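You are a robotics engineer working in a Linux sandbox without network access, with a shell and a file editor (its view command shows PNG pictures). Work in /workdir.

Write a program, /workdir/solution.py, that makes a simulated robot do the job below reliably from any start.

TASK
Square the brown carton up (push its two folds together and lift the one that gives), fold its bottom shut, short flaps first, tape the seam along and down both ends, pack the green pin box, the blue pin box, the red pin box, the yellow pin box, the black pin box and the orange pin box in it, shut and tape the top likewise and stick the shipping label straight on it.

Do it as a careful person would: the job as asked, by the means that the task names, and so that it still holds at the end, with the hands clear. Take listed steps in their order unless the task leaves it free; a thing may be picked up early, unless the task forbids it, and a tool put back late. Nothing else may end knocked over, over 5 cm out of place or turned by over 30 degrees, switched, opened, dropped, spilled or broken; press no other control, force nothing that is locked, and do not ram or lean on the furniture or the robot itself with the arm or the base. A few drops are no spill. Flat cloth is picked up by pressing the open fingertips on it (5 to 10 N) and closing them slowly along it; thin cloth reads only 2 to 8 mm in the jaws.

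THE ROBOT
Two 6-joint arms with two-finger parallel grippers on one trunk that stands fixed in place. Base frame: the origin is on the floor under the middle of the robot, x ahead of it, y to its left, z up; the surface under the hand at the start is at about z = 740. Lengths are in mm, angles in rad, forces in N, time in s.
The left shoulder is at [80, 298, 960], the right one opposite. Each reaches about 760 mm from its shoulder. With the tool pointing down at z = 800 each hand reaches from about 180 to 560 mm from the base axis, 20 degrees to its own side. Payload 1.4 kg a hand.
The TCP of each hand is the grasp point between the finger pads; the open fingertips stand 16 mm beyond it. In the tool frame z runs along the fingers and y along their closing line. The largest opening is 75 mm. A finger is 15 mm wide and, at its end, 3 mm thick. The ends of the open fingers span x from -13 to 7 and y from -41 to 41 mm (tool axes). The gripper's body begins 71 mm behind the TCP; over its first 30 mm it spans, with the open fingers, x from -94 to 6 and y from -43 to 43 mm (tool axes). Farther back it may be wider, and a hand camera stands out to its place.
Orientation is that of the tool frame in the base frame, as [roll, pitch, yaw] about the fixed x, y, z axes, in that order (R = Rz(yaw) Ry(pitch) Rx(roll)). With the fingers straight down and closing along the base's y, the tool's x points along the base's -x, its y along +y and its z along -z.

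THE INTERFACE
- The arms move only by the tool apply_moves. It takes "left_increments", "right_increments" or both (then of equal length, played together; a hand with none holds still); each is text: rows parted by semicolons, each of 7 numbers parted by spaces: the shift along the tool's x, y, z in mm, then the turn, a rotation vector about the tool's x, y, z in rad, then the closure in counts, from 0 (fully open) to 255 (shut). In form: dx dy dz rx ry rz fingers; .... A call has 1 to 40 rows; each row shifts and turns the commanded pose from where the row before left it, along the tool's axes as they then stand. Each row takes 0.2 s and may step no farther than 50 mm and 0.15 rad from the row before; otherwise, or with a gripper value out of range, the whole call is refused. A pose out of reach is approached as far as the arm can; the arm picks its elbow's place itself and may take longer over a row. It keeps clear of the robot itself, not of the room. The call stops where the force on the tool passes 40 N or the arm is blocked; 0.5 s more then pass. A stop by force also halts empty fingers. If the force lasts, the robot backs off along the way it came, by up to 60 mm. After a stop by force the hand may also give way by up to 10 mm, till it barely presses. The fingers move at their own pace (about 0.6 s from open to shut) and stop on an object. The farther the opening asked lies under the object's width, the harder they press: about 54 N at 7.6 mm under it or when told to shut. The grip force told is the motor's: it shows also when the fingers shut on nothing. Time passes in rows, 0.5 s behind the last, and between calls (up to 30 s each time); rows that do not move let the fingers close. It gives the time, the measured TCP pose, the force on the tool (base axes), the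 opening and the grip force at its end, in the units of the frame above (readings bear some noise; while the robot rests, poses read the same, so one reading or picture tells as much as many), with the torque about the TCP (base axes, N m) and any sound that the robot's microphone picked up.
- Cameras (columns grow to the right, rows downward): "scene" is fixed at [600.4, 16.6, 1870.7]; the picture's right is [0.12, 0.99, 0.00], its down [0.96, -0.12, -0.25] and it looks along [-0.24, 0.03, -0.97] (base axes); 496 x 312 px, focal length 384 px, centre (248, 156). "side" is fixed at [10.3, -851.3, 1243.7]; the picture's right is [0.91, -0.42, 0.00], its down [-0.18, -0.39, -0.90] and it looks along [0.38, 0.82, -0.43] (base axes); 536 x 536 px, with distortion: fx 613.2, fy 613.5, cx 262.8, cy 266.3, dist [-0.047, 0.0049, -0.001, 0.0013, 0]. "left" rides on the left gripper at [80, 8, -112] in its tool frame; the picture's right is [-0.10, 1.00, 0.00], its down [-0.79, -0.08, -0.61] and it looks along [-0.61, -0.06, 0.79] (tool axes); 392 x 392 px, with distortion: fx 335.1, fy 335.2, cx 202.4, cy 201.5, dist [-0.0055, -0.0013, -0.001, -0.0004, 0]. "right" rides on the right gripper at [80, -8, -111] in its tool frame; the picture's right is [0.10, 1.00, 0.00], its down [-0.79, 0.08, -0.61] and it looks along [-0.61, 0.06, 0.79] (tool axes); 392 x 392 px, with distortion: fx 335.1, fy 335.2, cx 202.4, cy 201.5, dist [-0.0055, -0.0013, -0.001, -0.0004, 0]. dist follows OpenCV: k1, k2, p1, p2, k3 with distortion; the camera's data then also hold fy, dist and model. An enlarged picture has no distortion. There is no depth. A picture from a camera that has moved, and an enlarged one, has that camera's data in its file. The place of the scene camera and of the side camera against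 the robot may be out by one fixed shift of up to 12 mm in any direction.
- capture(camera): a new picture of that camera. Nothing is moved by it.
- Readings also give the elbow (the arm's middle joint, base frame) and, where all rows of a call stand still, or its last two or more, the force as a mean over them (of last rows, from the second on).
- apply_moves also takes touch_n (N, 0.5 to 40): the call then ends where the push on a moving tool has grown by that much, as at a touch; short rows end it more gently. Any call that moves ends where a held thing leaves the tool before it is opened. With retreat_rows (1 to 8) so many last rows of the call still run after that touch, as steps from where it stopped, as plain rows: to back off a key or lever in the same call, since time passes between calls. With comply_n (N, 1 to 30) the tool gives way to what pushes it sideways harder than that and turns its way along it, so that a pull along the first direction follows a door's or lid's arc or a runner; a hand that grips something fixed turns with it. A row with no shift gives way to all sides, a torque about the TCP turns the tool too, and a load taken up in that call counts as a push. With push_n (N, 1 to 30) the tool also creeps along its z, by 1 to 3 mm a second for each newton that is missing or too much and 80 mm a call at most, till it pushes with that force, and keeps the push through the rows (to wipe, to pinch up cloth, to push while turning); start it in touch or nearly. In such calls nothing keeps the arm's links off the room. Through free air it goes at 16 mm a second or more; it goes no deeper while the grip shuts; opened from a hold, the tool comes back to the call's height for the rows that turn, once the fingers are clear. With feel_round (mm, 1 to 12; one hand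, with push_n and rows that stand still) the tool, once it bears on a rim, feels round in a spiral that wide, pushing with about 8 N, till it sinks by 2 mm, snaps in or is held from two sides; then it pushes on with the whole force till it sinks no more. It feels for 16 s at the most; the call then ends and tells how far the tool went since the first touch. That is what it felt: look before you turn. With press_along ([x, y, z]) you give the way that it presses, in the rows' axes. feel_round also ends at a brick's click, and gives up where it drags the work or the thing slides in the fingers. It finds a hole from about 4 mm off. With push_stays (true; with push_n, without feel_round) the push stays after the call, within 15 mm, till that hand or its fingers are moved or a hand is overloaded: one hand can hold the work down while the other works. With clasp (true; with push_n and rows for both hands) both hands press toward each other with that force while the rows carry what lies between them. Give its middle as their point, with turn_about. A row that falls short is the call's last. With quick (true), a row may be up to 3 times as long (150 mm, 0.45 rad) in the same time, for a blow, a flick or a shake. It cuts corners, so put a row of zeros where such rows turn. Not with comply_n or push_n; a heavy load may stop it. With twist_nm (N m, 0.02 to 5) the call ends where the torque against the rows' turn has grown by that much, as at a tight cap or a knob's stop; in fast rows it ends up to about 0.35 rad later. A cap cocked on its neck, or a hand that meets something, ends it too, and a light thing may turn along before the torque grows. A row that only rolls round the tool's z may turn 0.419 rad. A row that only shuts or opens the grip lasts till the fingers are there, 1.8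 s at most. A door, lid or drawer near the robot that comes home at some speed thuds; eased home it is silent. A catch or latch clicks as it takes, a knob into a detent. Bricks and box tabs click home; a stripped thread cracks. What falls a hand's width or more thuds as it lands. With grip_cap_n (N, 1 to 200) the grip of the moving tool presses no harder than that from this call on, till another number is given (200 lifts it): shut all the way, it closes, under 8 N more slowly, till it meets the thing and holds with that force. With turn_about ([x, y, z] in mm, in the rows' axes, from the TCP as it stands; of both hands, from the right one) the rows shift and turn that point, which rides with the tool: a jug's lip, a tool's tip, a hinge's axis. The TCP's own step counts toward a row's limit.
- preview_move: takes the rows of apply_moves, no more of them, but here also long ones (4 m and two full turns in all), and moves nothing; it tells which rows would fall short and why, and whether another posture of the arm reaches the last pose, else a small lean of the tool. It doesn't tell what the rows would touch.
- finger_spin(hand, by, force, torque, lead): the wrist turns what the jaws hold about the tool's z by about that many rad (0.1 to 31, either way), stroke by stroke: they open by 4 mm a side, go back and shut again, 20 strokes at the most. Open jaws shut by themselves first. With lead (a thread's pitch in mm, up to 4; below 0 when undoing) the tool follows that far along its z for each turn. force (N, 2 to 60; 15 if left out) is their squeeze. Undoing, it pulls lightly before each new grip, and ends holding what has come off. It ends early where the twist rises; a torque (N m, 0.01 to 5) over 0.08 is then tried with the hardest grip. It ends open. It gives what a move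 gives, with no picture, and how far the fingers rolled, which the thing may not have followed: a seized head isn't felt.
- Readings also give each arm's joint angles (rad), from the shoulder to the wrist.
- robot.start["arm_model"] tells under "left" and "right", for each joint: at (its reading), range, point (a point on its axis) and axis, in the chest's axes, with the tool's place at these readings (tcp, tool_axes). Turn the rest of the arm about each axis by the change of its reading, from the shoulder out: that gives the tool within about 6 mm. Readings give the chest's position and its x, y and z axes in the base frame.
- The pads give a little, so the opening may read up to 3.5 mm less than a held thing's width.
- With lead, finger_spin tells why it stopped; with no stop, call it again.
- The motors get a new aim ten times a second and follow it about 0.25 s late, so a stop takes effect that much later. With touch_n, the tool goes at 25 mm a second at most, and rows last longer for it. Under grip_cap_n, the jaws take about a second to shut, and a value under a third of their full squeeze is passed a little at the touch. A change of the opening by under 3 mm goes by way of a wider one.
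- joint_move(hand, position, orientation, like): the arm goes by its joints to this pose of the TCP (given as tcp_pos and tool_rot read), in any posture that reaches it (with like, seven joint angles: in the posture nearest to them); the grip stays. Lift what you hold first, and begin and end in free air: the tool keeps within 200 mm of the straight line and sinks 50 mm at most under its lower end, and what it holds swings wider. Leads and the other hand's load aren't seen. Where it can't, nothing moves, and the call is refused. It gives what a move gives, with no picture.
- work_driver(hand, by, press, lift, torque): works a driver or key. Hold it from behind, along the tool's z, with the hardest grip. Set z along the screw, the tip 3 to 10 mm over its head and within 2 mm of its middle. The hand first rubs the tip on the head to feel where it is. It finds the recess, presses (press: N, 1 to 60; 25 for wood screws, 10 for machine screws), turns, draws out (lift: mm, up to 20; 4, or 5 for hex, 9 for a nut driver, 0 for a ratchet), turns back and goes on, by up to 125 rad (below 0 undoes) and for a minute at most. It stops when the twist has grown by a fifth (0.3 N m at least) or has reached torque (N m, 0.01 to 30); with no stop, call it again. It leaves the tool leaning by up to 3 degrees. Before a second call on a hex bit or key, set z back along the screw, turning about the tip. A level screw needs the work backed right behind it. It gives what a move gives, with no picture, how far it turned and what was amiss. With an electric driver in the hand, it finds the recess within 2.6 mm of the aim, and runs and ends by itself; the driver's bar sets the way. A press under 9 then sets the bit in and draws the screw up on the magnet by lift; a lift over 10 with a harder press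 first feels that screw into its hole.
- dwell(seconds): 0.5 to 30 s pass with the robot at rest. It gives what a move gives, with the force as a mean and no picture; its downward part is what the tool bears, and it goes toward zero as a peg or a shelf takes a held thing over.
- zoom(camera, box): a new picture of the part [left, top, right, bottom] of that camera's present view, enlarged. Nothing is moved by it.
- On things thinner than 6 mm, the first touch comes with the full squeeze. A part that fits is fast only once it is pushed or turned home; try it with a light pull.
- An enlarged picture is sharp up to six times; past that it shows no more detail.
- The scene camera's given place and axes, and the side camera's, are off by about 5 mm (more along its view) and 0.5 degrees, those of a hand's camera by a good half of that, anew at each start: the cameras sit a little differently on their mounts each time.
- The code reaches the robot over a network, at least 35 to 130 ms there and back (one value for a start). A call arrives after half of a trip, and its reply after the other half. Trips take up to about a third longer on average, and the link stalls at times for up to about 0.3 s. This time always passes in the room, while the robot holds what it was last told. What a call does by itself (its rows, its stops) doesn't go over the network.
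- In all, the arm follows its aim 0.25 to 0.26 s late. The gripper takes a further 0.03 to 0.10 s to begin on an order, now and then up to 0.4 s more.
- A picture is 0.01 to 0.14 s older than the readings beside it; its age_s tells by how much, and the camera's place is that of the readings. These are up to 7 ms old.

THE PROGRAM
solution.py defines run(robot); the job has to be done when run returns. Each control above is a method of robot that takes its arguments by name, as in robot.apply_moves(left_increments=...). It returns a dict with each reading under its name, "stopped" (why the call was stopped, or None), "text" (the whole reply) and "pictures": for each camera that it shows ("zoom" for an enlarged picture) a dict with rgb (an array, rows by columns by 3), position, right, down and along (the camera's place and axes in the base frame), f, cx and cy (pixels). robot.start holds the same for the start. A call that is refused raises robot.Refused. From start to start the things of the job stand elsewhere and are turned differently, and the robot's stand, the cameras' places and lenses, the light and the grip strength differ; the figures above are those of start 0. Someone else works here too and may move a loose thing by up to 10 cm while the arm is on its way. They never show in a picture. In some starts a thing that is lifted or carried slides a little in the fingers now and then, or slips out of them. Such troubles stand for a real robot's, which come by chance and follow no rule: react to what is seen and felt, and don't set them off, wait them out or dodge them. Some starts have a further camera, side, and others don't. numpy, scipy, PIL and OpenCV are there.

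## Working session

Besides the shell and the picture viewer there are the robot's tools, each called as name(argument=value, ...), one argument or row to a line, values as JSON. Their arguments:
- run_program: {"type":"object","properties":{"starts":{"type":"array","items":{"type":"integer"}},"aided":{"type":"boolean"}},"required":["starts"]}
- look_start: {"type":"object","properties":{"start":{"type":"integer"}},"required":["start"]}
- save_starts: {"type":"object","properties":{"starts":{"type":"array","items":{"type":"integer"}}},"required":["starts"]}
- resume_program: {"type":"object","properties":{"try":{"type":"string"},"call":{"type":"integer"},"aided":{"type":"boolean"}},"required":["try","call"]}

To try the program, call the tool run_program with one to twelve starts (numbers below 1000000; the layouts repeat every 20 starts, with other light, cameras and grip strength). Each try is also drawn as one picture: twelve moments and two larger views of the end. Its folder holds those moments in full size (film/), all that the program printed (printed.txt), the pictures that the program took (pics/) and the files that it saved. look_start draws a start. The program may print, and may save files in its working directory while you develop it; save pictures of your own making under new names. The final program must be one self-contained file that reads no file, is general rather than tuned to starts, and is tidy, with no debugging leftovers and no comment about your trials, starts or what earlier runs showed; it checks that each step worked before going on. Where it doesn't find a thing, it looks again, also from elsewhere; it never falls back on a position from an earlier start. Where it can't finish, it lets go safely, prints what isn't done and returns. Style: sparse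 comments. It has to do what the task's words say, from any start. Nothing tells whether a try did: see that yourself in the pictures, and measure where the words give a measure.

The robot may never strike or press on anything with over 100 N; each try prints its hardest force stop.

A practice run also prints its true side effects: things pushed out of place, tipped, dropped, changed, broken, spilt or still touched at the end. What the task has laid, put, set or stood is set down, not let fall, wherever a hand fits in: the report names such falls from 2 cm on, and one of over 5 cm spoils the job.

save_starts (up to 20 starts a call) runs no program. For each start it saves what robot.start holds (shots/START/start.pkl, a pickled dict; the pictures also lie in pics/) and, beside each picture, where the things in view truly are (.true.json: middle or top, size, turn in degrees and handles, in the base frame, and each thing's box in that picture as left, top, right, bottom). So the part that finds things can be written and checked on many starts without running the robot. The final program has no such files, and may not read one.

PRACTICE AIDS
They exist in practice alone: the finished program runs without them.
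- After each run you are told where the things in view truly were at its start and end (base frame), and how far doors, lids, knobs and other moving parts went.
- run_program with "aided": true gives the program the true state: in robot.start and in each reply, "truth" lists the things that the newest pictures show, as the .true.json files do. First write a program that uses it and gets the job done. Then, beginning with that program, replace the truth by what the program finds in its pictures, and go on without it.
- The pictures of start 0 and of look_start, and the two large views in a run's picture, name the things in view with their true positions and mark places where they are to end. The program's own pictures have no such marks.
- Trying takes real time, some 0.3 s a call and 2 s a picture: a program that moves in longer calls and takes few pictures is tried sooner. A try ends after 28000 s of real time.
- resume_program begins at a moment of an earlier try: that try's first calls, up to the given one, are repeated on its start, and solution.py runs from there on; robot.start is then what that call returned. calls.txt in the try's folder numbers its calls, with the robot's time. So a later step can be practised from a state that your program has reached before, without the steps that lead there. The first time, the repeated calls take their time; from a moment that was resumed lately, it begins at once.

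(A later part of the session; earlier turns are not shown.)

run_program(
  starts=[0],
  aided=true,
)

```text
start 0: the program ran to its end; ended at 3 s after 10 calls; force stops 0; side effects: none; picture: runs/002_start0/film.png
truly, at the start (base frame, mm): brown carton middle [435.0, 86.0, 742.0], turned -84.0 degrees; pin box middle [315.0, 317.0, 755.0], turned -93.0 degrees; brown carton inside top [393.0, 82.0, 823.0], turned -84.0 degrees; pin box middle [355.0, 459.0, 755.0], turned -163.0 degrees; pin box middle [396.0, 262.0, 755.0], turned -49.0 degrees; pin box middle [507.0, 438.0, 755.0], turned -114.0 degrees; pin box middle [525.0, 305.0, 755.0], turned -119.0 degrees; pin box middle [601.0, 437.0, 755.0], turned -71.0 degrees; shipping label middle [326.0, -472.0, 815.0], turned -85.0 degrees; brown carton front bottom flap middle [347.0, 78.0, 742.0], turned to 0.0 degrees (shut 90.0, open 0.0); brown carton left bottom flap middle [347.0, 108.0, 748.0], turned to 0.0 degrees (shut 90.0, open 0.0); brown carton back bottom flap middle [362.0, -81.0, 751.0], turned to 0.0 degrees (shut 90.0, open 0.0); brown carton right bottom flap middle [369.0, -111.0, 745.0], turned to -0.0 degrees (shut 90.0, open 0.0); brown carton left wall middle [432.0, 116.0, 748.0], turned to 2.0 degrees (shut 90.0, open 0.0); brown carton back wall middle [451.0, -73.0, 751.0], turned to 178.0 degrees (shut 90.0, open 0.0); brown carton right wall middle [454.0, -103.0, 745.0], turned to 2.0 degrees (shut 90.0, open 0.0)
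truly, at the end (base frame, mm): brown carton middle [435.0, 86.0, 742.0], turned -84.0 degrees; pin box middle [315.0, 317.0, 755.0], turned -93.0 degrees; brown carton inside top [393.0, 82.0, 823.0], turned -84.0 degrees; pin box middle [355.0, 459.0, 755.0], turned -163.0 degrees; pin box middle [396.0, 262.0, 755.0], turned -49.0 degrees; pin box middle [507.0, 438.0, 755.0], turned -114.0 degrees; pin box middle [525.0, 305.0, 755.0], turned -119.0 degrees; pin box middle [601.0, 437.0, 755.0], turned -71.0 degrees; shipping label middle [326.0, -472.0, 815.0], turned -85.0 degrees; brown carton front bottom flap middle [347.0, 78.0, 742.0], turned to 0.0 degrees (shut 90.0, open 0.0); brown carton left bottom flap middle [347.0, 108.0, 748.0], turned to 0.0 degrees (shut 90.0, open 0.0); brown carton back bottom flap middle [362.0, -81.0, 751.0], turned to 0.0 degrees (shut 90.0, open 0.0); brown carton right bottom flap middle [369.0, -111.0, 745.0], turned to -0.0 degrees (shut 90.0, open 0.0); brown carton left wall middle [432.0, 116.0, 748.0], turned to 2.0 degrees (shut 90.0, open 0.0); brown carton back wall middle [451.0, -73.0, 751.0], turned to 178.0 degrees (shut 90.0, open 0.0); brown carton right wall middle [454.0, -103.0, 745.0], turned to 2.0 degrees (shut 90.0, open 0.0)
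truly, parts that move: brown carton front bottom flap turns from 90 (shut) to 0 (open) degrees: 0 at the start, 0 to 0 on the way, 0 at the end; brown carton left bottom flap turns from 90 (shut) to 0 (open) degrees: 0 at the start, 0 to 0 on the way, 0 at the end; brown carton back bottom flap turns from 90 (shut) to 0 (open) degrees: 0 at the start, 0 to 0 on the way, 0 at the end; brown carton right bottom flap turns from 90 (shut) to 0 (open) degrees: -0 at the start, -0 to -0 on the way, -0 at the end; brown carton left wall turns from 90 (shut) to 0 (open) degrees: 2 at the start, 2 to 2 on the way, 2 at the end; brown carton back wall turns from 90 (shut) to 0 (open) degrees: 178 at the start, 178 to 178 on the way, 178 at the end; brown carton right wall turns from 90 (shut) to 0 (open) degrees: 2 at the start, 2 to 2 on the way, 2 at the end
'f': 2968.0, 'cx': -131.3, 'cy': 856.6, 'age_s': 0.095} 4.84 times; it has an f, cx and cy of its own
card2 (536, 536, 3) {'position': array([  10.3, -851.3, 1243.7]), 'right': array([ 0.9062, -0.4229,  0.    ]), 'down': array([-0.1811, -0.3881, -0.9036]), 'along': array([ 0.3822,  0.8188, -0.4283]), 'f': 2952.5, 'cx': -516.9, 'cy': 758.0, 'age_s': 0.101} 4.81 times; it has an f, cx and cy of its own
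card3 (536, 536, 3) {'position': array([  10.3, -851.3, 1243.7]), 'right': array([ 0.9062, -0.4229,  0.    ]), 'down': array([-0.1811, -0.3881, -0.9036]), 'along': array([ 0.3822,  0.8188, -0.4283]), 'f': 2340.7, 'cx': -65.8, 'cy': 310.9, 'age_s': 0.102} 3.82 times; it has an f, cx and cy of its own
gun (536, 536, 3) {'position': array([  10.3, -851.3, 1243.7]), 'right': array([ 0.9062, -0.4229,  0.    ]), 'down': array([-0.1811, -0.3881, -0.9036]), 'along': array([ 0.3822,  0.8188, -0.4283]), 'f': 1357.6, 'cx': 6.1, 'cy': 69.9, 'age_s': 0.102} 2.21 times; it has an f, cx and cy of its own
gun2 (536, 536, 3) {'position': array([  10.3, -851.3, 1243.7]), 'right': array([ 0.9062, -0.4229,  0.    ]), 'down': array([-0.1811, -0.3881, -0.9036]), 'along': array([ 0.3822,  0.8188, -0.4283]), 'f': 3232.5, 'cx': -724.6, 'cy': -176.7, 'age_s': 0.092} 5.27 times; it has an f, cx and cy of its own
lab (536, 536, 3) {'position': array([  10.3, -851.3, 1243.7]), 'right': array([ 0.9062, -0.4229,  0.    ]), 'down': array([-0.1811, -0.3881, -0.9036]), 'along': array([ 0.3822,  0.8188, -0.4283]), 'f': 1701.1, 'cx': -103.4, 'cy': -239.1, 'age_s': 0.102} 2.77 times; it has an f, cx and cy of its own
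gunS (312, 496, 3) {'position': array([ 600.4,   16.6, 1870.7]), 'right': array([0.1187, 0.9929, 0.    ]), 'down': array([ 0.9623, -0.1151, -0.2464]), 'along': array([-0.2446,  0.0292, -0.9692]), 'f': 921.0, 'cx': 507.2, 'cy': 14.4, 'age_s': 0.089} 2.40 times; it has an f, cx and cy of its own
gunS2 (312, 496, 3) {'position': array([ 600.4,   16.6, 1870.7]), 'right': array([0.1187, 0.9929, 0.    ]), 'down': array([ 0.9623, -0.1151, -0.2464]), 'along': array([-0.2446,  0.0292, -0.9692]), 'f': 1995.5, 'cx': 887.6, 'cy': -358.8, 'age_s': 0.103} 5.20 times; it has an f, cx and cy of its own
carton (536, 536, 3) {'position': array([  10.3, -851.3, 1243.7]), 'right': array([ 0.9062, -0.4229,  0.    ]), 'down': array([-0.1811, -0.3881, -0.9036]), 'along': array([ 0.3822,  0.8188, -0.4283]), 'f': 1259.4, 'cx': 232.6, 'cy': 198.3, 'age_s': 0.103} 2.05 times; it has an f, cx and cy of its own
```

```bash
cd /workdir; ls -R runs | head -60; head -c 1500 runs/002_start0/printed.txt; cat runs/002_start0/calls.txt
cat > mont.py <<'E'
import sys
from PIL import Image, ImageDraw
def mont(files,out,cols=3,w=536,labels=True):
    ims=[Image.open(f).convert('RGB') if isinstance(f,str) else f for f in files]
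    ims=[i.resize((w,int(i.height*w/i.width)),Image.LANCZOS) for i in ims]
    rows=[ims[i:i+cols] for i in range(0,len(ims),cols)]
    H=sum(max(i.height for i in r) for r in rows)
    W=Image.new('RGB',(w*min(cols,len(ims)),H));y=0;k=0
    for r in rows:
        for j,i in enumerate(r):
            W.paste(i,(j*w,y))
            if labels and isinstance(files[k],str):
                d=ImageDraw.Draw(W);t=files[k].split('/')[-1][:-4];d.rectangle([j*w,y,j*w+7*len(t),y+12],fill=(0,0,0));d.text((j*w+2,y),t,fill=(255,255,0))
            k+=1
        y+=max(i.height for i in r)
    W.save(out)
if __name__=='__main__':
    mont(sys.argv[3:],'/workdir/tmp/m.png',int(sys.argv[1]),int(sys.argv[2]))
E
cd runs/002_start0; python3 ../../mont.py 3 560 card.png card1.png card2.png card3.png gun.png gun2.png lab.png gunS.png gunS2.png
```

```text
runs:
002_start0

runs/002_start0:
calls.txt
card.png
card1.png
card2.png
card3.png
carton.png
film
film.png
gun.png
gun2.png
gunS.png
gunS2.png
lab.png
pics
printed.txt
solution.py

runs/002_start0/film:
00_0s.png
01_0s.png
02_0s.png
03_0s.png
04_0s.png
05_0s.png
06_3s.png
07_3s.png
08_3s.png
09_3s.png
10_3s.png
11_3s.png

runs/002_start0/pics:
000_left.json
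000_left.png
000_right.json
000_right.png
000_scene.json
000_scene.png
000_side.json
000_side.png
001_zoom.json
001_zoom.png
002_zoom.json
002_zoom.png
003_zoom.json
003_zoom.png
004_zoom.json
004_zoom.png
005_zoom.json
005_zoom.png
006_zoom.json
006_zoom.png
007_zoom.json
007_zoom.png
008_zoom.json
008_zoom.png
['Refused', '__class__', '__delattr__', '__dict__', '__dir__', '__doc__', '__eq__', '__firstlineno__', '__format__', '__ge__', '__getattr__', '__getattribute__', '__getstate__', '__gt__', '__hash__', '__init__', '__init_subclass__', '__le__', '__lt__', '__module__', '__ne__', '__new__', '__reduce__', '__reduce_ex__', '__repr__', '__setattr__', '__sizeof__', '__static_attributes__', '__str__', '__subclasshook__', '__weakref__', '_answer', '_n', 'start']
card (536, 536, 3) {'position': array([  10.3, -851.3, 1243.7]), 'right': array([ 0.9062, -0.4229,  0.    ]), 'down': array([-0.1811, -0.3881, -0.9036]), 'along': array([ 0.3822,  0.8188, -0.4283]), 'f': 1359.5, 'cx': 6.2, 'cy': 416.1, 'age_s': 0.104} 2.22 times; it has an f, cx and cy of its own
card1 (536, 536, 3) {'position': array([  10.3, -851.3, 1243.7]), 'right': array([ 0.9062, -0.4229,  0.    ]), 'down': array([-0.1811, -0.3881, -0.9036]), 'along': array([ 0.3822,  0.8188, -0.4283]), 'f': 2968.0, 'cx': -131.3, 'cy': 856.6, 'age_s': 0.095} 4.84 times; it has an f, cx and cy of its own
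card2 (536, 536, 3) {'position': array([  10.3, -851.3, 1243.7]), 'right': array([ 0.9062, -0.4229,  0.    ]), 'down': array([-0.1811, -0.3881, -0.9036]), 'along': array([ 0.3822,  0.8188, -0.4283]), 'f': 2952.5, 'cx': -516.9, 'cy': 758.0, 'age_s': 0.101} 4.81 times; it has an f, cx and cy of its own
card3 (536, 536, 3) {'position': array([  10.3, -851.3, 1243.7]), 'right': array([ 0.9062, -0.4229,  0.    ]), 'down': array([-0.1811, -0.3881 0.1 s zoom
2 0.4 s zoom
3 0.7 s zoom
4 1.0 s zoom
5 1.3 s zoom
6 1.6 s zoom
7 1.9 s zoom
8 2.2 s zoom
9 2.4 s zoom
10 2.6 s zoom
```

View /workdir/tmp/m.png

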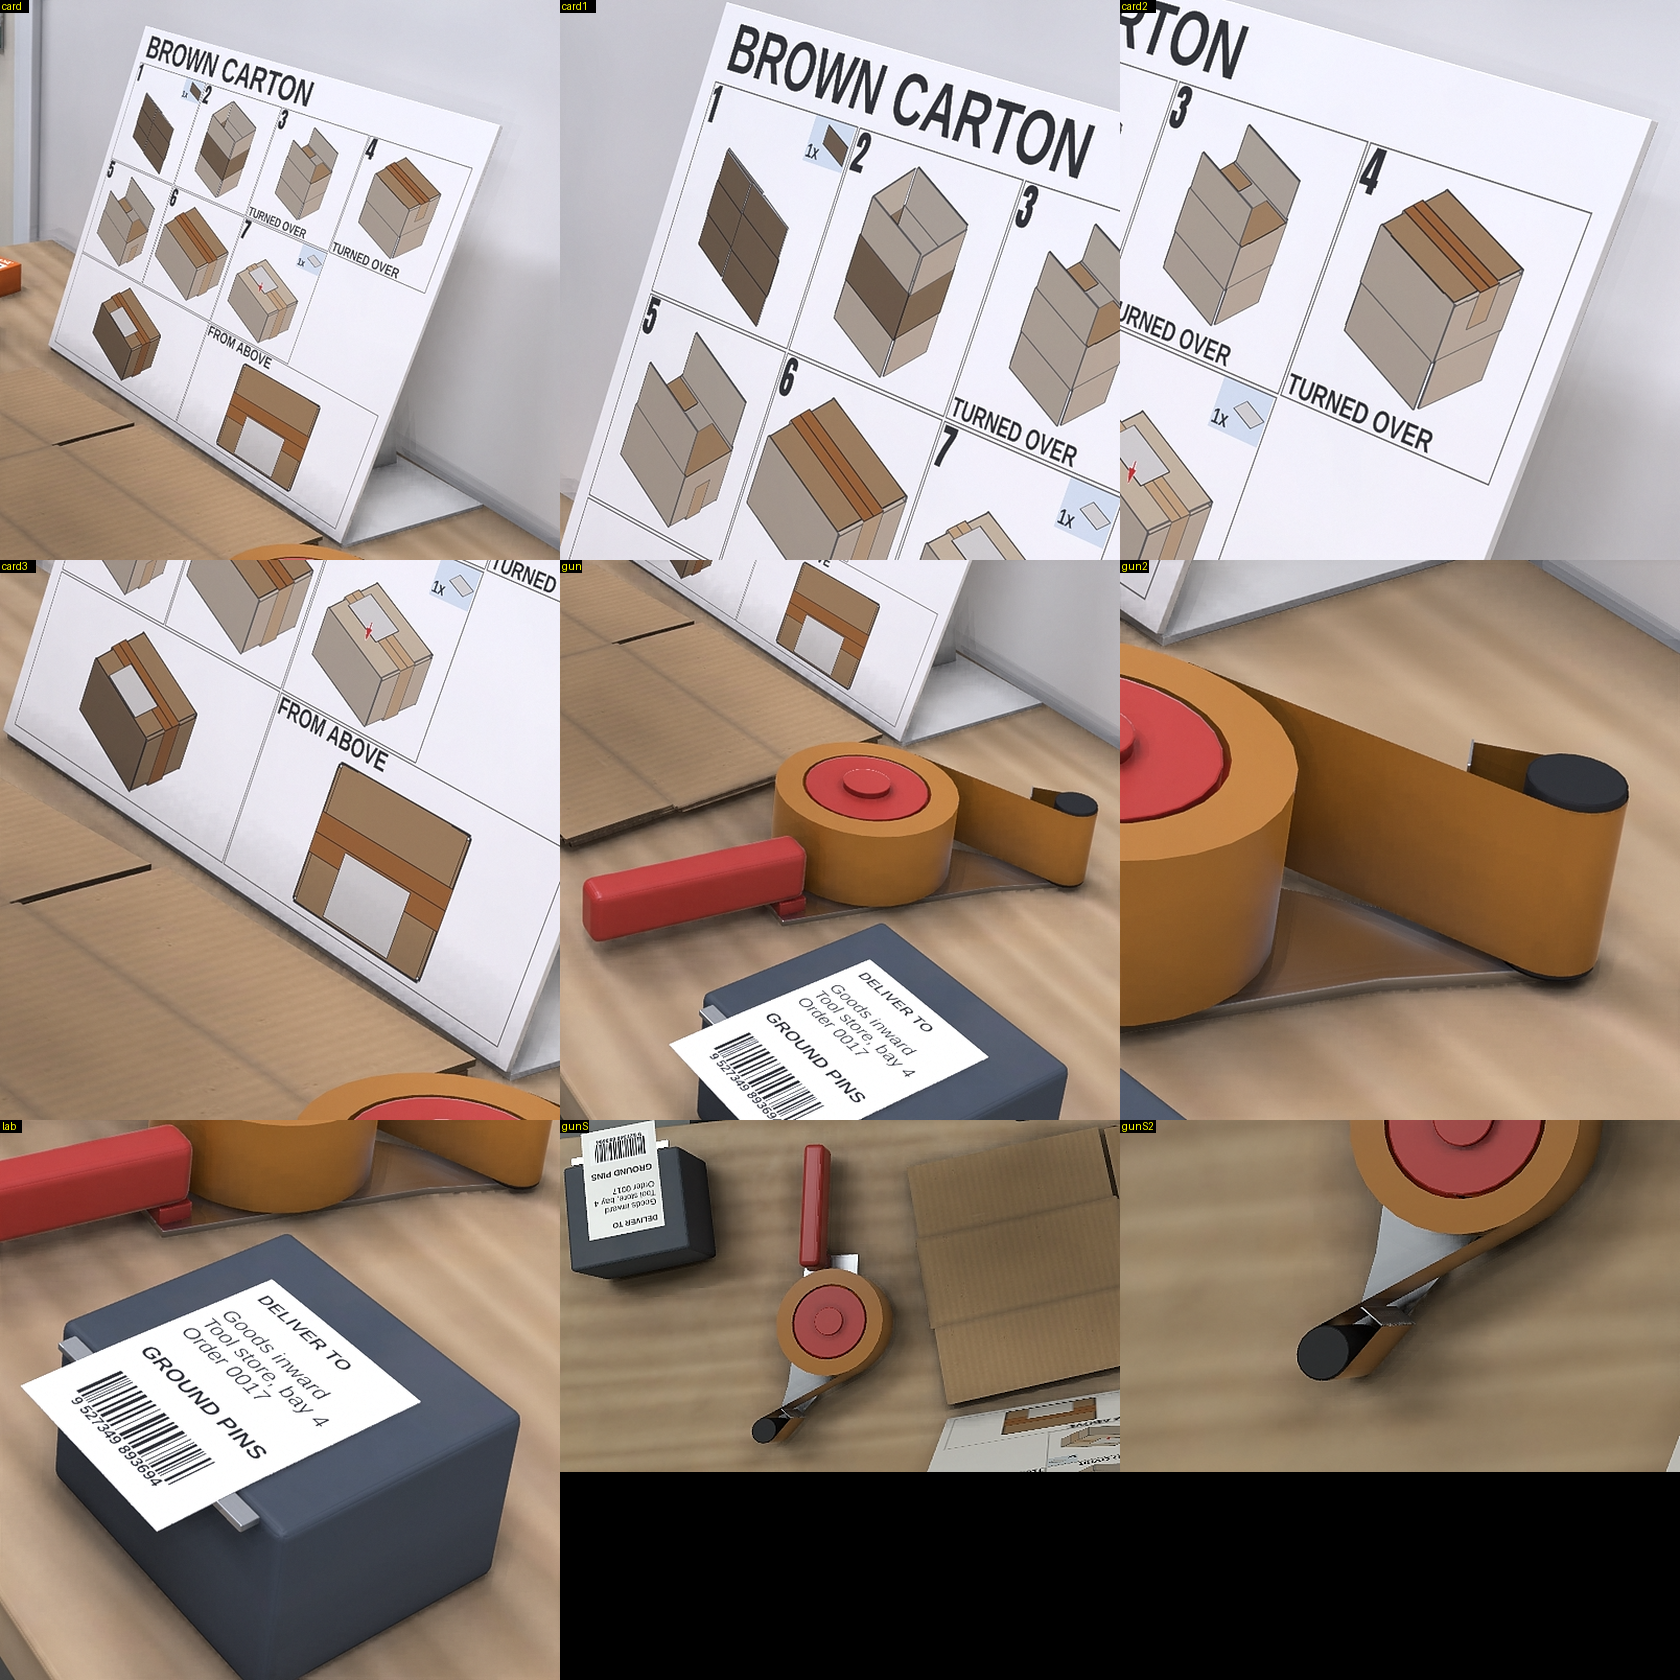

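```bash
cd /workdir; cat > t_cam.py <<'E'
import json,pickle,numpy as np,cv2
from scipy.spatial.transform import Rotation as Ro
from scipy.optimize import least_squares
np.set_printoptions(precision=1,suppress=True,linewidth=200)
def proj(p,R,pos,X):
    Xc=(X-pos)@R
    K=np.array([[p['f'],0,p['cx']],[0,p.get('fy',p['f']),p['cy']],[0,0,1]])
    return cv2.projectPoints(Xc,np.zeros(3),np.zeros(3),K,np.array(p.get('dist',np.zeros(5)),float))[0][:,0]
for cam in ['left','scene','side']:
  for i in range(20):
    d=pickle.load(open(f'shots/{i}/start.pkl','rb'))
    p=d['pictures'][cam]
    R0=np.array([p['right'],p['down'],p['along']]).T
    obs=[]
    h,w=p['rgb'].shape[:2]
    for t in json.load(open(f'shots/{i}/pics/000_{cam}.true.json'))['things']:
        if t['name']=='pin box' and 'box' in t:
            b=t['box']
            if min(b)<2 or b[2]>w-3 or b[3]>h-3: continue
            C=np.array([[a,b_,c] for a in(-.5,.5) for b_ in (-.5,.5) for c in (-.5,.5)])*t['size']
            obs.append((Ro.from_euler('z',t['yaw'],degrees=True).apply(C)+t['centre'],np.array(b,float)))
    def res(x,pr=True):
        R=Ro.from_rotvec(x[:3]).as_matrix()@R0
        r=[]
        for X,b in obs:
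            u=proj(p,R,p['position']+x[3:],X)
            r+=list(np.r_[u.min(0),u.max(0)]-b)
        return np.r_[r,x[3:]/20] if pr else np.array(r)
    if len(obs)<3: continue
    s=least_squares(res,np.zeros(6),loss='soft_l1')
    print(cam,i,len(obs),'rot deg',np.degrees(s.x[:3]),'pos',s.x[3:],'med res',np.median(abs(res(s.x,False))).round(2),'before',np.median(abs(res(np.zeros(6),False))).round(2))
E
python3 t_cam.py
```

```text
left 0 6 rot deg [ 2.4 -0.7  1.2] pos [-3.2 -4.9 -0.5] med res 0.29 before 11.93
left 1 6 rot deg [-1.1  2.8 -1.3] pos [4.8 0.9 9.3] med res 0.56 before 9.54
left 2 4 rot deg [-1.4 -0.4 -0.4] pos [ 2.   4.4 -0.5] med res 0.26 before 4.58
left 3 5 rot deg [-0.1  1.1  2.9] pos [ 8.  -3.4  3.3] med res 0.42 before 4.32
left 5 5 rot deg [-0.3  0.2 -2.9] pos [-2.9 -1.9  3.1] med res 0.73 before 8.26
left 6 4 rot deg [0.2 2.  0.2] pos [6.8 5.2 5.9] med res 0.27 before 5.51
left 7 4 rot deg [-1.  -1.1 -3. ] pos [-2.   5.9 -1.2] med res 0.27 before 6.42
left 8 3 rot deg [ 0.4 -0.5 -3.9] pos [-0.3  6.3  2. ] med res 0.31 before 5.27
left 9 6 rot deg [-0.8  5.7  0.2] pos [13.  -6.3  6.3] med res 0.39 before 17.86
left 11 6 rot deg [ 0.6 -1.4  0.3] pos [-6.7 -4.   3.9] med res 0.37 before 4.49
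left 12 3 rot deg [-2.4 -3.  -4.7] pos [-9.2 17.1 -4.8] med res 0.26 before 11.82
left 13 4 rot deg [-1.7  2.9 -2.1] pos [4.9 6.8 2.4] med res 0.34 before 11.89
left 14 3 rot deg [-1.7  2.  -0.5] pos [0.2 2.9 3.9] med res 0.56 before 9.37
left 15 3 rot deg [0.1 1.3 2.9] pos [ 1.3 -0.4  4.5] med res 0.07 before 7.29
left 16 5 rot deg [-3.  -1.3  3.5] pos [ 0.9 -1.9 -2.8] med res 0.17 before 5.38
left 17 4 rot deg [ 3.8 -4.   1.4] pos [-30.5  -5.8 -10.8] med res 0.79 before 13.82
left 18 6 rot deg [ 0.3  0.7 -1.4] pos [-0.6  3.3  0.8] med res 0.41 before 3.6
left 19 6 rot deg [-0.   1.6  0.8] pos [5.  1.  2.4] med res 0.26 before 4.11
scene 0 6 rot deg [-0.  -0.6 -0.2] pos [-4.4  6.7  1.8] med res 0.34 before 2.63
scene 1 6 rot deg [-0.2  0.3  0. ] pos [-1.8  0.9  3.3] med res 0.15 before 2.22
scene 2 4 rot deg [ 0.3  0.2 -0.2] pos [-2.1  2.7 -3.2] med res 0.17 before 2.12
scene 3 6 rot deg [ 0.   0.2 -0.2] pos [ 0.5  4.2 -1.9] med res 0.3 before 1.22
scene 4 5 rot deg [-0.1  0.6  0.4] pos [ 6.8  2.2 -0.2] med res 0.31 before 1.48
scene 5 5 rot deg [0.1 0.3 0. ] pos [-1.8  1.3 11.4] med res 0.25 before 1.75
scene 6 4 rot deg [-0.1  0.3 -0.1] pos [  0.4 -10.    7.6] med res 0.28 before 1.92
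scene 7 6 rot deg [-0.3 -0.   0.3] pos [8.5 0.7 1.1] med res 0.26 before 1.51
scene 8 6 rot deg [-0.1 -0.3 -0.3] pos [-0.6  1.2  9.7] med res 0.28 before 0.96
scene 9 6 rot deg [-0.9 -0.1  0.1] pos [11.6 -2.6  6.2] med res 0.29 before 3.71
scene 10 5 rot deg [-0.5 -0.4  0. ] pos [-1.8  2.5 -0.8] med res 0.27 before 2.28
scene 11 6 rot deg [ 0.2  0.2 -0.6] pos [ 0.   1.3 -2.8] med res 0.24 before 0.86
scene 12 4 rot deg [-0.1  0.4 -0.4] pos [2.3 1.4 6.4] med res 0.16 before 1.38
scene 13 5 rot deg [-0.  -0.9  0.2] pos [-2.8  4.3 -3.6] med res 0.2 before 3.98
scene 14 5 rot deg [0.6 0.1 0.2] pos [ 4.3 -2.3  4.4] med res 0.28 before 1.93
scene 15 5 rot deg [ 0.9 -0.2 -0.4] pos [ 0.7 -4.6 11.2] med res 0.31 before 3.41
scene 16 6 rot deg [0.5 0.5 0.3] pos [ 6.4 -1.9 24.2] med res 0.46 before 3.87
scene 17 6 rot deg [-0.5  0.  -0.2] pos [-5.3  1.   1.7] med res 0.29 before 2.55
scene 18 5 rot deg [-0.1  0.2 -0.1] pos [ 9.6 -0.5 -2. ] med res 0.3 before 1.43
scene 19 5 rot deg [-0.4  0.3  0.2] pos [ 1.4 -0.2  4.7] med res 0.19 before 2.05
side 0 6 rot deg [ 0.  -0.1 -0.4] pos [ 4.7 -4.  -5.1] med res 0.24 before 4.52
side 1 6 rot deg [-0.  -0.4  0.1] pos [ -6.8 -17.9  -1.9] med res 0.24 before 1.06
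side 2 5 rot deg [ 0.2  0.1 -0.1] pos [ -8.6 -16.9   9.6] med res 0.33 before 2.18
side 3 6 rot deg [0.2 0.3 0.1] pos [-0.8 -6.2  1.3] med res 0.3 before 1.99
side 4 6 rot deg [ 0.3  0.5 -0.2] pos [ -3.4 -25.5  -0.8] med res 0.46 before 2.39
side 5 6 rot deg [ 0.   0.3 -0.2] pos [-5.5  2.4  1.4] med res 0.45 before 3.7
side 6 6 rot deg [ 0.  -0.5  0.4] pos [ -4.2 -17.7   8.4] med res 0.36 before 1.79
side 7 6 rot deg [-0.2  0.1 -0.1] pos [ 0.7  3.4 -0.5] med res 0.32 before 0.5
side 8 6 rot deg [-0.2  0.1 -0.7] pos [-1.5  2.5 -2.4] med res 0.35 before 4.36
side 9 6 rot deg [-0.3  0.  -0.2] pos [11.2 -2.4 -0.6] med res 0.32 before 3.82
side 10 6 rot deg [-0.3 -0.4  0.2] pos [-10.   -1.7   1.6] med res 0.35 before 2.95
side 11 6 rot deg [ 0.1 -0.2  0.2] pos [ 1.   2.7 -0.6] med res 0.33 before 1.27
side 12 6 rot deg [ 0.3 -0.   0. ] pos [-6.1 -2.4 -1.2] med res 0.29 before 3.47
side 13 6 rot deg [-0.7 -0.2  0.1] pos [ 3.1 17.8 -3. ] med res 0.18 before 4.83
side 14 6 rot deg [ 0.1  0.  -0.4] pos [ 5.6 -1.9 -4.8] med res 0.28 before 2.58
side 15 6 rot deg [ 0.1  0.  -0.1] pos [-7.1 -9.1  5. ] med res 0.51 before 1.0
side 16 6 rot deg [-0.4  0.2 -0.2] pos [-4.2  4.3 -3.4] med res 0.21 before 2.5
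side 17 6 rot deg [-0.4  0.2 -0.1] pos [-11.6   2.8   7.5] med res 0.33 before 2.68
side 18 5 rot deg [-0.3 -0.6  0.1] pos [ 2.7 -0.3 -4.2] med res 0.37 before 1.01
side 19 6 rot deg [-0.2 -0.2 -0.3] pos [-13.   -0.   -5.5] med res 0.22 before 2.36
```

```bash
cd /workdir; cat > solution.py <<'E'
import time, os
import numpy as np
def run(robot):
    print(os.getcwd(), os.listdir('.'))
    def show(tag,r):
        print(tag,'t',r['t'],'stop',r['stopped'],r['right_tcp_pos'],r['right_tool_rot'],r['right_force'],r['right_finger_gap'],list(r.get('pictures',{})), 'truth' in r, round(time.time()-t0,1))
    t0=time.time()
    r=robot.apply_moves(right_increments='0 0 0 0 0 0 0');show('zero',r); print(r['text']); print(list(r))
    for i in range(3):
        r=robot.apply_moves(right_increments='0 0 0 0 0 0 0');show('zero',r)
    r=robot.apply_moves(right_increments=';'.join(['-20 -20 0 0 0 0 0']*8));show('out',r)
    for i in range(3):
        r=robot.apply_moves(right_increments='0 0 0 0 0 0 0');show('zero',r)
    for i in range(5):
        r=robot.apply_moves(right_increments='0 0 -1 0 0 0 0');show('up1',r)
    for i in range(5):
        r=robot.apply_moves(right_increments='0 0 1 0 0 0 0');show('dn1',r)
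    r=robot.apply_moves(right_increments=';'.join(['20 20 0 0 0 0 255']*8));show('back',r)
    r=robot.preview_move(right_increments='0 0 -300 0 0 0 0'); print(r['text'])
    r=robot.apply_moves(right_increments=';'.join(['0 -25 15 0 0 0 255']*10));show('down',r)
    r=robot.apply_moves(right_increments=';'.join(['0 0 5 0 0 0 255']*20),touch_n=5);show('touch',r);print(r['text'])
    for i in range(2):
        r=robot.apply_moves(right_increments='0 0 0 0 0 0 255');show('zero',r)
    r=robot.apply_moves(right_increments=';'.join(['0 0 -10 0 0 0 255']*5));show('up',r)
    r=robot.capture(camera='right');show('cap',r)
    r=robot.capture(camera='scene');show('cap',r)
    r=robot.apply_moves(right_increments=';'.join(['0 0 0 0 0 0 255']*40));show('40',r)
E
```

```text
(no output)
```

run_program(
  starts=[0],
)

```text
start 0: the program crashed; ended at 26 s after 26 calls; force stops 0; side effects: none; picture: runs/003_start0/film.png
truly, at the start (base frame, mm): brown carton middle [435.0, 86.0, 742.0], turned -84.0 degrees; pin box middle [315.0, 317.0, 755.0], turned -93.0 degrees; brown carton inside top [393.0, 82.0, 823.0], turned -84.0 degrees; pin box middle [355.0, 459.0, 755.0], turned -163.0 degrees; pin box middle [396.0, 262.0, 755.0], turned -49.0 degrees; pin box middle [507.0, 438.0, 755.0], turned -114.0 degrees; pin box middle [525.0, 305.0, 755.0], turned -119.0 degrees; pin box middle [601.0, 437.0, 755.0], turned -71.0 degrees; shipping label middle [326.0, -472.0, 815.0], turned -85.0 degrees; brown carton front bottom flap middle [347.0, 78.0, 742.0], turned to 0.0 degrees (shut 90.0, open 0.0); brown carton left bottom flap middle [347.0, 108.0, 748.0], turned to 0.0 degrees (shut 90.0, open 0.0); brown carton back bottom flap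 middle [362.0, -81.0, 751.0], turned to 0.0 degrees (shut 90.0, open 0.0); brown carton right bottom flap middle [369.0, -111.0, 745.0], turned to -0.0 degrees (shut 90.0, open 0.0); brown carton left wall middle [432.0, 116.0, 748.0], turned to 2.0 degrees (shut 90.0, open 0.0); brown carton back wall middle [451.0, -73.0, 751.0], turned to 178.0 degrees (shut 90.0, open 0.0); brown carton right wall middle [454.0, -103.0, 745.0], turned to 2.0 degrees (shut 90.0, open 0.0)
truly, at the end (base frame, mm): brown carton middle [435.0, 86.0, 742.0], turned -84.0 degrees; pin box middle [315.0, 317.0, 755.0], turned -93.0 degrees; brown carton inside top [393.0, 82.0, 823.0], turned -84.0 degrees; pin box middle [355.0, 459.0, 755.0], turned -163.0 degrees; pin box middle [396.0, 262.0, 755.0], turned -49.0 degrees; pin box middle [507.0, 438.0, 755.0], turned -114.0 degrees; pin box middle [525.0, 305.0, 755.0], turned -119.0 degrees; pin box middle [601.0, 437.0, 755.0], turned -71.0 degrees; shipping label middle [326.0, -472.0, 815.0], turned -85.0 degrees; brown carton right bottom flap middle [369.0, -111.0, 745.0], turned to -0.0 degrees (shut 90.0, open 0.0); brown carton back bottom flap middle [362.0, -81.0, 751.0], turned to 0.0 degrees (shut 90.0, open 0.0); red tape gun middle [457.0, -279.0, 769.0], turned -5.0 degrees; brown carton right wall middle [454.0, -103.0, 745.0], turned to 2.0 degrees (shut 90.0, open 0.0); label feeder middle [352.0, -469.0, 777.0], turned -85.0 degrees; brown carton back wall middle [451.0, -73.0, 751.0], turned to 178.0 degrees (shut 90.0, open 0.0); brown carton left bottom flap middle [347.0, 108.0, 748.0], turned to 0.0 degrees (shut 90.0, open 0.0)
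truly, parts that move: brown carton front bottom flap turns from 90 (shut) to 0 (open) degrees: 0 at the start, 0 to 0 on the way, 0 at the end; brown carton left bottom flap turns from 90 (shut) to 0 (open) degrees: 0 at the start, 0 to 0 on the way, 0 at the end; brown carton back bottom flap turns from 90 (shut) to 0 (open) degrees: 0 at the start, 0 to 0 on the way, 0 at the end; brown carton right bottom flap turns from 90 (shut) to 0 (open) degrees: -0 at the start, -0 to -0 on the way, -0 at the end; brown carton left wall turns from 90 (shut) to 0 (open) degrees: 2 at the start, 2 to 2 on the way, 2 at the end; brown carton back wall turns from 90 (shut) to 0 (open) degrees: 178 at the start, 178 to 178 on the way, 178 at the end; brown carton right wall turns from 90 (shut) to 0 (open) degrees: 2 at the start, 2 to 2 on the way, 2 at the end; brown carton back top flap turns from 90 (shut) to 0 (open) degrees: 0 at the start, 0 to 0 on the way, 0 at the end
op None [273.1, 11.2, 953.5] [-3.138, -0.002, -3.137] [0.8, 0.1, 0.7] 0.2 [] False 18.8
right hand would fall short: row 1 (row 1: joint 4 at its end (1 is at the shoulder); short by 258.0 mm and 0.0 rad; no clear posture reaches the last pose from here)
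down t 19.6 stop None [277.1, -236.8, 807.9] [-3.14, 0.024, -3.14] [-0.6, 0.6, 0.6] 0.2 [] False 22.0
touch t 22.7 stop stopped in row 13 (right hand): the force on the tool changed by as much as was asked; the commanded pose now lies on the row's line, as far along as the tool got [275.0, -238.0, 756.2] [-3.136, 0.009, -3.138] [0.2, -0.1, 0.2] 0.2 [] False 25.5
t: 22.7
left_tcp_pos: [282.9, 274.3, 1013.9]
left_tool_rot: [-3.137, 0.0, -3.14]
left_force: [-0.1, 0.3, -0.3]
left_moment: [-0.03, 0.0, -0.01]
left_finger_gap: 75.2
left_gripper_force: 0.1
left_joint angles: [0.093, -0.009, 0.0, 1.698, 1.45, 1.566, 0.094]
left_elbow: [75.9, 294.8, 1224.8]
right_tcp_pos: [275.0, -238.0, 756.2]
right_tool_rot: [-3.136, 0.009, -3.138]
right_force: [0.2, -0.1, 0.2]
right_moment: [-0.03, -0.01, -0.04]
right_finger_gap: 0.2
right_gripper_force: 37.8
right_joint angles: [0.241, 0.393, 0.0, 2.382, 0.36, 1.578, 0.237]
right_elbow: [178.5, -269.2, 1204.6]
right joints allow a turn about the tool's z of: [1.92, -2.443]
chest position: [0.2, -0.0, 960.0]
chest axes: [[1.0, 0.0, 0.0], [0.0, 1.0, 0.0], [0.0, 0.0, 1.0]]
stopped in row 13 (right hand): the force on the tool changed by as much as was asked; the commanded pose now lies on the row's line, as far along as the tool got
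zero t 23.5 stop None [275.5, -238.0, 756.1] [-3.136, 0.011, -3.138] [-0.1, 0.0, 0.3] 0.2 [] False 26.8
zero t 24.2 stop None [275.5, -238.0, 756.1] [-3.136, 0.011, -3.138] [-0.8, -0.3, 0.2] 0.2 [] False 27.7
up t 25.8 stop None [271.1, -239.8, 801.3] [-3.135, 0.0, -3.138] [0.4, -0.1, -0.4] 0.2 [] False 29.4
Traceback (most recent call last):
  File "solution.py", line 25, in run
    r=robot.capture(camera='right');show('cap',r)
                                    ~~~~^^^^^^^^^
  File "solution.py", line 6, in show
    print(tag,'t',r['t'],'stop',r['stopped'],r['right_tcp_pos'],r['right_tool_rot'],r['right_force'],r['right_finger_gap'],list(r.get('pictures',{})), 'truth' in r, round(time.time()-t0,1))
                  ~^^^^^
KeyError: 't'
```

```bash
cd /workdir; cat runs/003*/printed.txt
```

```text
/workdir/runs/003_start0 ['.link', 'solution.py', 'printed.txt', 'pics']
zero t 0.8 stop None [272.7, 12.0, 957.0] [3.14, 0.007, -3.138] [-0.4, -0.1, 1.1] 75.0 [] False 1.0
t: 0.8
left_tcp_pos: [282.9, 274.4, 1013.9]
left_tool_rot: [-3.137, 0.0, -3.14]
left_force: [-0.6, -0.5, 0.5]
left_mean force: [-0.27, 0.29, -0.17]
left_moment: [0.02, -0.07, 0.0]
left_finger_gap: 75.2
left_gripper_force: 0.1
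left_joint angles: [0.093, -0.009, 0.0, 1.698, 1.45, 1.566, 0.094]
left_elbow: [75.9, 294.8, 1224.8]
right_tcp_pos: [272.7, 12.0, 957.0]
right_tool_rot: [3.14, 0.007, -3.138]
right_force: [-0.4, -0.1, 1.1]
right_mean force: [-0.14, -0.36, 0.12]
right_moment: [0.04, 0.02, 0.04]
right_finger_gap: 75.0
right_gripper_force: 0.0
right_joint angles: [0.885, 0.518, 0.0, 1.26, 1.356, 1.574, 0.881]
right_elbow: [157.0, -180.4, 1190.2]
right joints allow a turn about the tool's z of: [1.047, -2.967]
chest position: [0.2, -0.0, 960.0]
chest axes: [[1.0, 0.0, 0.0], [0.0, 1.0, 0.0], [0.0, 0.0, 1.0]]
['stopped', 'text', 't', 'left_tcp_pos', 'left_tool_rot', 'left_force', 'left_mean force', 'left_moment', 'left_finger_gap', 'left_gripper_force', 'left_joint angles', 'left_elbow', 'right_tcp_pos', 'right_tool_rot', 'right_force', 'right_mean force', 'right_moment', 'right_finger_gap', 'right_gripper_force', 'right_joint angles', 'right_elbow', "right joints allow a turn about the tool's z of", 'chest position', 'chest axes', 'pictures']
zero t 1.6 stop None [272.7, 12.0, 957.0] [3.14, 0.007, -3.138] [0.6, -0.3, -0.8] 75.0 [] False 1.8
zero t 2.3 stop None [272.7, 12.0, 957.0] [3.14, 0.007, -3.138] [0.1, -0.5, 0.1] 75.0 [] False 2.7
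zero t 3.0 stop None [272.7, 12.0, 957.0] [3.14, 0.007, -3.138] [0.5, -0.2, 0.3] 75.0 [] False 3.6
out t 5.2 stop None [434.2, -148.7, 958.4] [-3.138, 0.019, -3.142] [-1.2, -0.5, -0.3] 75.0 [] False 5.5
zero t 5.9 stop None [434.2, -148.6, 958.3] [-3.138, 0.017, 3.142] [-1.7, -0.2, -0.3] 75.0 [] False 6.7
zero t 6.7 stop None [434.2, -148.6, 958.3] [-3.138, 0.017, 3.142] [-1.1, -0.4, 0.1] 75.0 [] False 7.5
zero t 7.4 stop None [434.2, -148.6, 958.3] [-3.138, 0.017, 3.142] [-1.1, -0.7, -0.4] 75.0 [] False 8.4
up1 t 8.2 stop None [433.5, -148.5, 959.1] [-3.138, 0.016, -3.14] [-2.0, 0.1, -0.9] 75.0 [] False 9.2
up1 t 8.9 stop None [433.4, -149.1, 959.8] [-3.136, 0.014, -3.14] [-1.7, -0.7, -0.7] 75.0 [] False 10.0
up1 t 9.7 stop None [433.7, -149.0, 962.6] [-3.138, 0.017, -3.14] [-1.6, -0.7, -1.2] 75.0 [] False 10.8
up1 t 10.4 stop None [433.1, -148.6, 963.0] [-3.138, 0.015, -3.14] [-1.2, -0.1, -0.6] 75.0 [] False 11.6
up1 t 11.2 stop None [433.1, -148.8, 964.2] [-3.138, 0.015, -3.14] [-1.7, -0.9, -0.9] 75.0 [] False 12.9
dn1 t 11.9 stop None [433.2, -148.8, 964.2] [-3.138, 0.017, -3.14] [-1.0, -0.4, -2.2] 75.0 [] False 13.6
dn1 t 12.7 stop None [433.4, -148.7, 964.1] [-3.138, 0.017, -3.14] [-0.7, 0.3, 0.1] 75.0 [] False 14.4
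dn1 t 13.4 stop None [433.9, -148.6, 964.1] [-3.14, 0.02, -3.14] [0.1, 0.4, 0.4] 75.0 [] False 15.2
dn1 t 14.2 stop None [434.2, -148.4, 963.2] [-3.14, 0.021, -3.14] [0.6, 1.0, 0.1] 75.0 [] False 16.0
dn1 t 14.9 stop None [434.1, -148.1, 961.8] [-3.138, 0.02, -3.138] [0.1, 0.0, 1.2] 75.0 [] False 16.8
back t 17.0 stop None [273.1, 11.2, 953.5] [-3.138, -0.002, -3.137] [0.8, 0.1, 0.7] 0.2 [] False 18.8
right hand would fall short: row 1 (row 1: joint 4 at its end (1 is at the shoulder); short by 258.0 mm and 0.0 rad; no clear posture reaches the last pose from here)
down t 19.6 stop None [277.1, -236.8, 807.9] [-3.14, 0.024, -3.14] [-0.6, 0.6, 0.6] 0.2 [] False 22.0
touch t 22.7 stop stopped in row 13 (right hand): the force on the tool changed by as much as was asked; the commanded pose now lies on the row's line, as far along as the tool got [275.0, -238.0, 756.2] [-3.136, 0.009, -3.138] [0.2, -0.1, 0.2] 0.2 [] False 25.5
t: 22.7
left_tcp_pos: [282.9, 274.3, 1013.9]
left_tool_rot: [-3.137, 0.0, -3.14]
left_force: [-0.1, 0.3, -0.3]
left_moment: [-0.03, 0.0, -0.01]
left_finger_gap: 75.2
left_gripper_force: 0.1
left_joint angles: [0.093, -0.009, 0.0, 1.698, 1.45, 1.566, 0.094]
left_elbow: [75.9, 294.8, 1224.8]
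right_tcp_pos: [275.0, -238.0, 756.2]
right_tool_rot: [-3.136, 0.009, -3.138]
right_force: [0.2, -0.1, 0.2]
right_moment: [-0.03, -0.01, -0.04]
right_finger_gap: 0.2
right_gripper_force: 37.8
right_joint angles: [0.241, 0.393, 0.0, 2.382, 0.36, 1.578, 0.237]
right_elbow: [178.5, -269.2, 1204.6]
right joints allow a turn about the tool's z of: [1.92, -2.443]
chest position: [0.2, -0.0, 960.0]
chest axes: [[1.0, 0.0, 0.0], [0.0, 1.0, 0.0], [0.0, 0.0, 1.0]]
stopped in row 13 (right hand): the force on the tool changed by as much as was asked; the commanded pose now lies on the row's line, as far along as the tool got
zero t 23.5 stop None [275.5, -238.0, 756.1] [-3.136, 0.011, -3.138] [-0.1, 0.0, 0.3] 0.2 [] False 26.8
zero t 24.2 stop None [275.5, -238.0, 756.1] [-3.136, 0.011, -3.138] [-0.8, -0.3, 0.2] 0.2 [] False 27.7
up t 25.8 stop None [271.1, -239.8, 801.3] [-3.135, 0.0, -3.138] [0.4, -0.1, -0.4] 0.2 [] False 29.4
Traceback (most recent call last):
  File "solution.py", line 25, in run
    r=robot.capture(camera='right');show('cap',r)
                                    ~~~~^^^^^^^^^
  File "solution.py", line 6, in show
    print(tag,'t',r['t'],'stop',r['stopped'],r['right_tcp_pos'],r['right_tool_rot'],r['right_force'],r['right_finger_gap'],list(r.get('pictures',{})), 'truth' in r, round(time.time()-t0,1))
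                  ~^^^^^
KeyError: 't'
```

```bash
cd /workdir
cat > t_kin.py <<'E'
import pickle,numpy as np
np.set_printoptions(precision=2,suppress=True,linewidth=200)
from scipy.spatial.transform import Rotation as Ro
d=pickle.load(open('shots/0/start.pkl','rb'))
for h in ['left','right']:
    m=d['arm_model'][h]
    idx=[0,1,3,4,5,6]
    at=np.array(m['at'])[idx];P=np.array(m['point'])[idx];A=np.array(m['axis'])[idx]
    tcp=np.array(m['tcp']);T=np.array(m['tool_axes']).T
    q=np.array([0,0,np.pi/2,np.pi/2,np.pi/2,0])
    R=np.eye(3);t=np.zeros(3)
    for i in range(6):
        print(i,R@P[i]+t,R@A[i])
        Ri=Ro.from_rotvec(A[i]/np.linalg.norm(A[i])*(q[i]-at[i])).as_matrix()
        t=t+R@(P[i]-Ri@P[i]);R=R@Ri
    print(R@tcp+t,'\n',R@T)
E
python3 t_kin.py
```

```text
0 [ 60.  300.  -40.9] [ 0.  0. -1.]
1 [ 79.99 299.95   0.  ] [-0.  1.  0.]
2 [ 79.99 299.93 264.01] [-0.  1.  0.]
3 [324.95 299.96 324.01] [-0.  1.  0.]
4 [364.46 300.01 249.98] [ 1.  0. -0.]
5 [324.98 300.06 214.71] [ 0. -0.  1.]
[280.96 300.04  83.72] 
 [[-1. -0. -0.]
 [-0.  1.  0.]
 [ 0.  0. -1.]]
0 [  60.  -300.   -40.9] [0. 0. 1.]
1 [  80.04 -299.99    0.  ] [0. 1. 0.]
2 [  80.04 -299.99  264.04] [ 0.  1. -0.]
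3 [ 324.97 -299.99  324.02] [ 0.  1. -0.]
4 [ 364.48 -299.96  250.  ] [-1.  0.  0.]
5 [ 324.97 -299.97  214.72] [-0. -0. -1.]
[ 280.95 -299.96   83.73] 
 [[-1.  0. -0.]
 [ 0.  1. -0.]
 [ 0. -0. -1.]]
```

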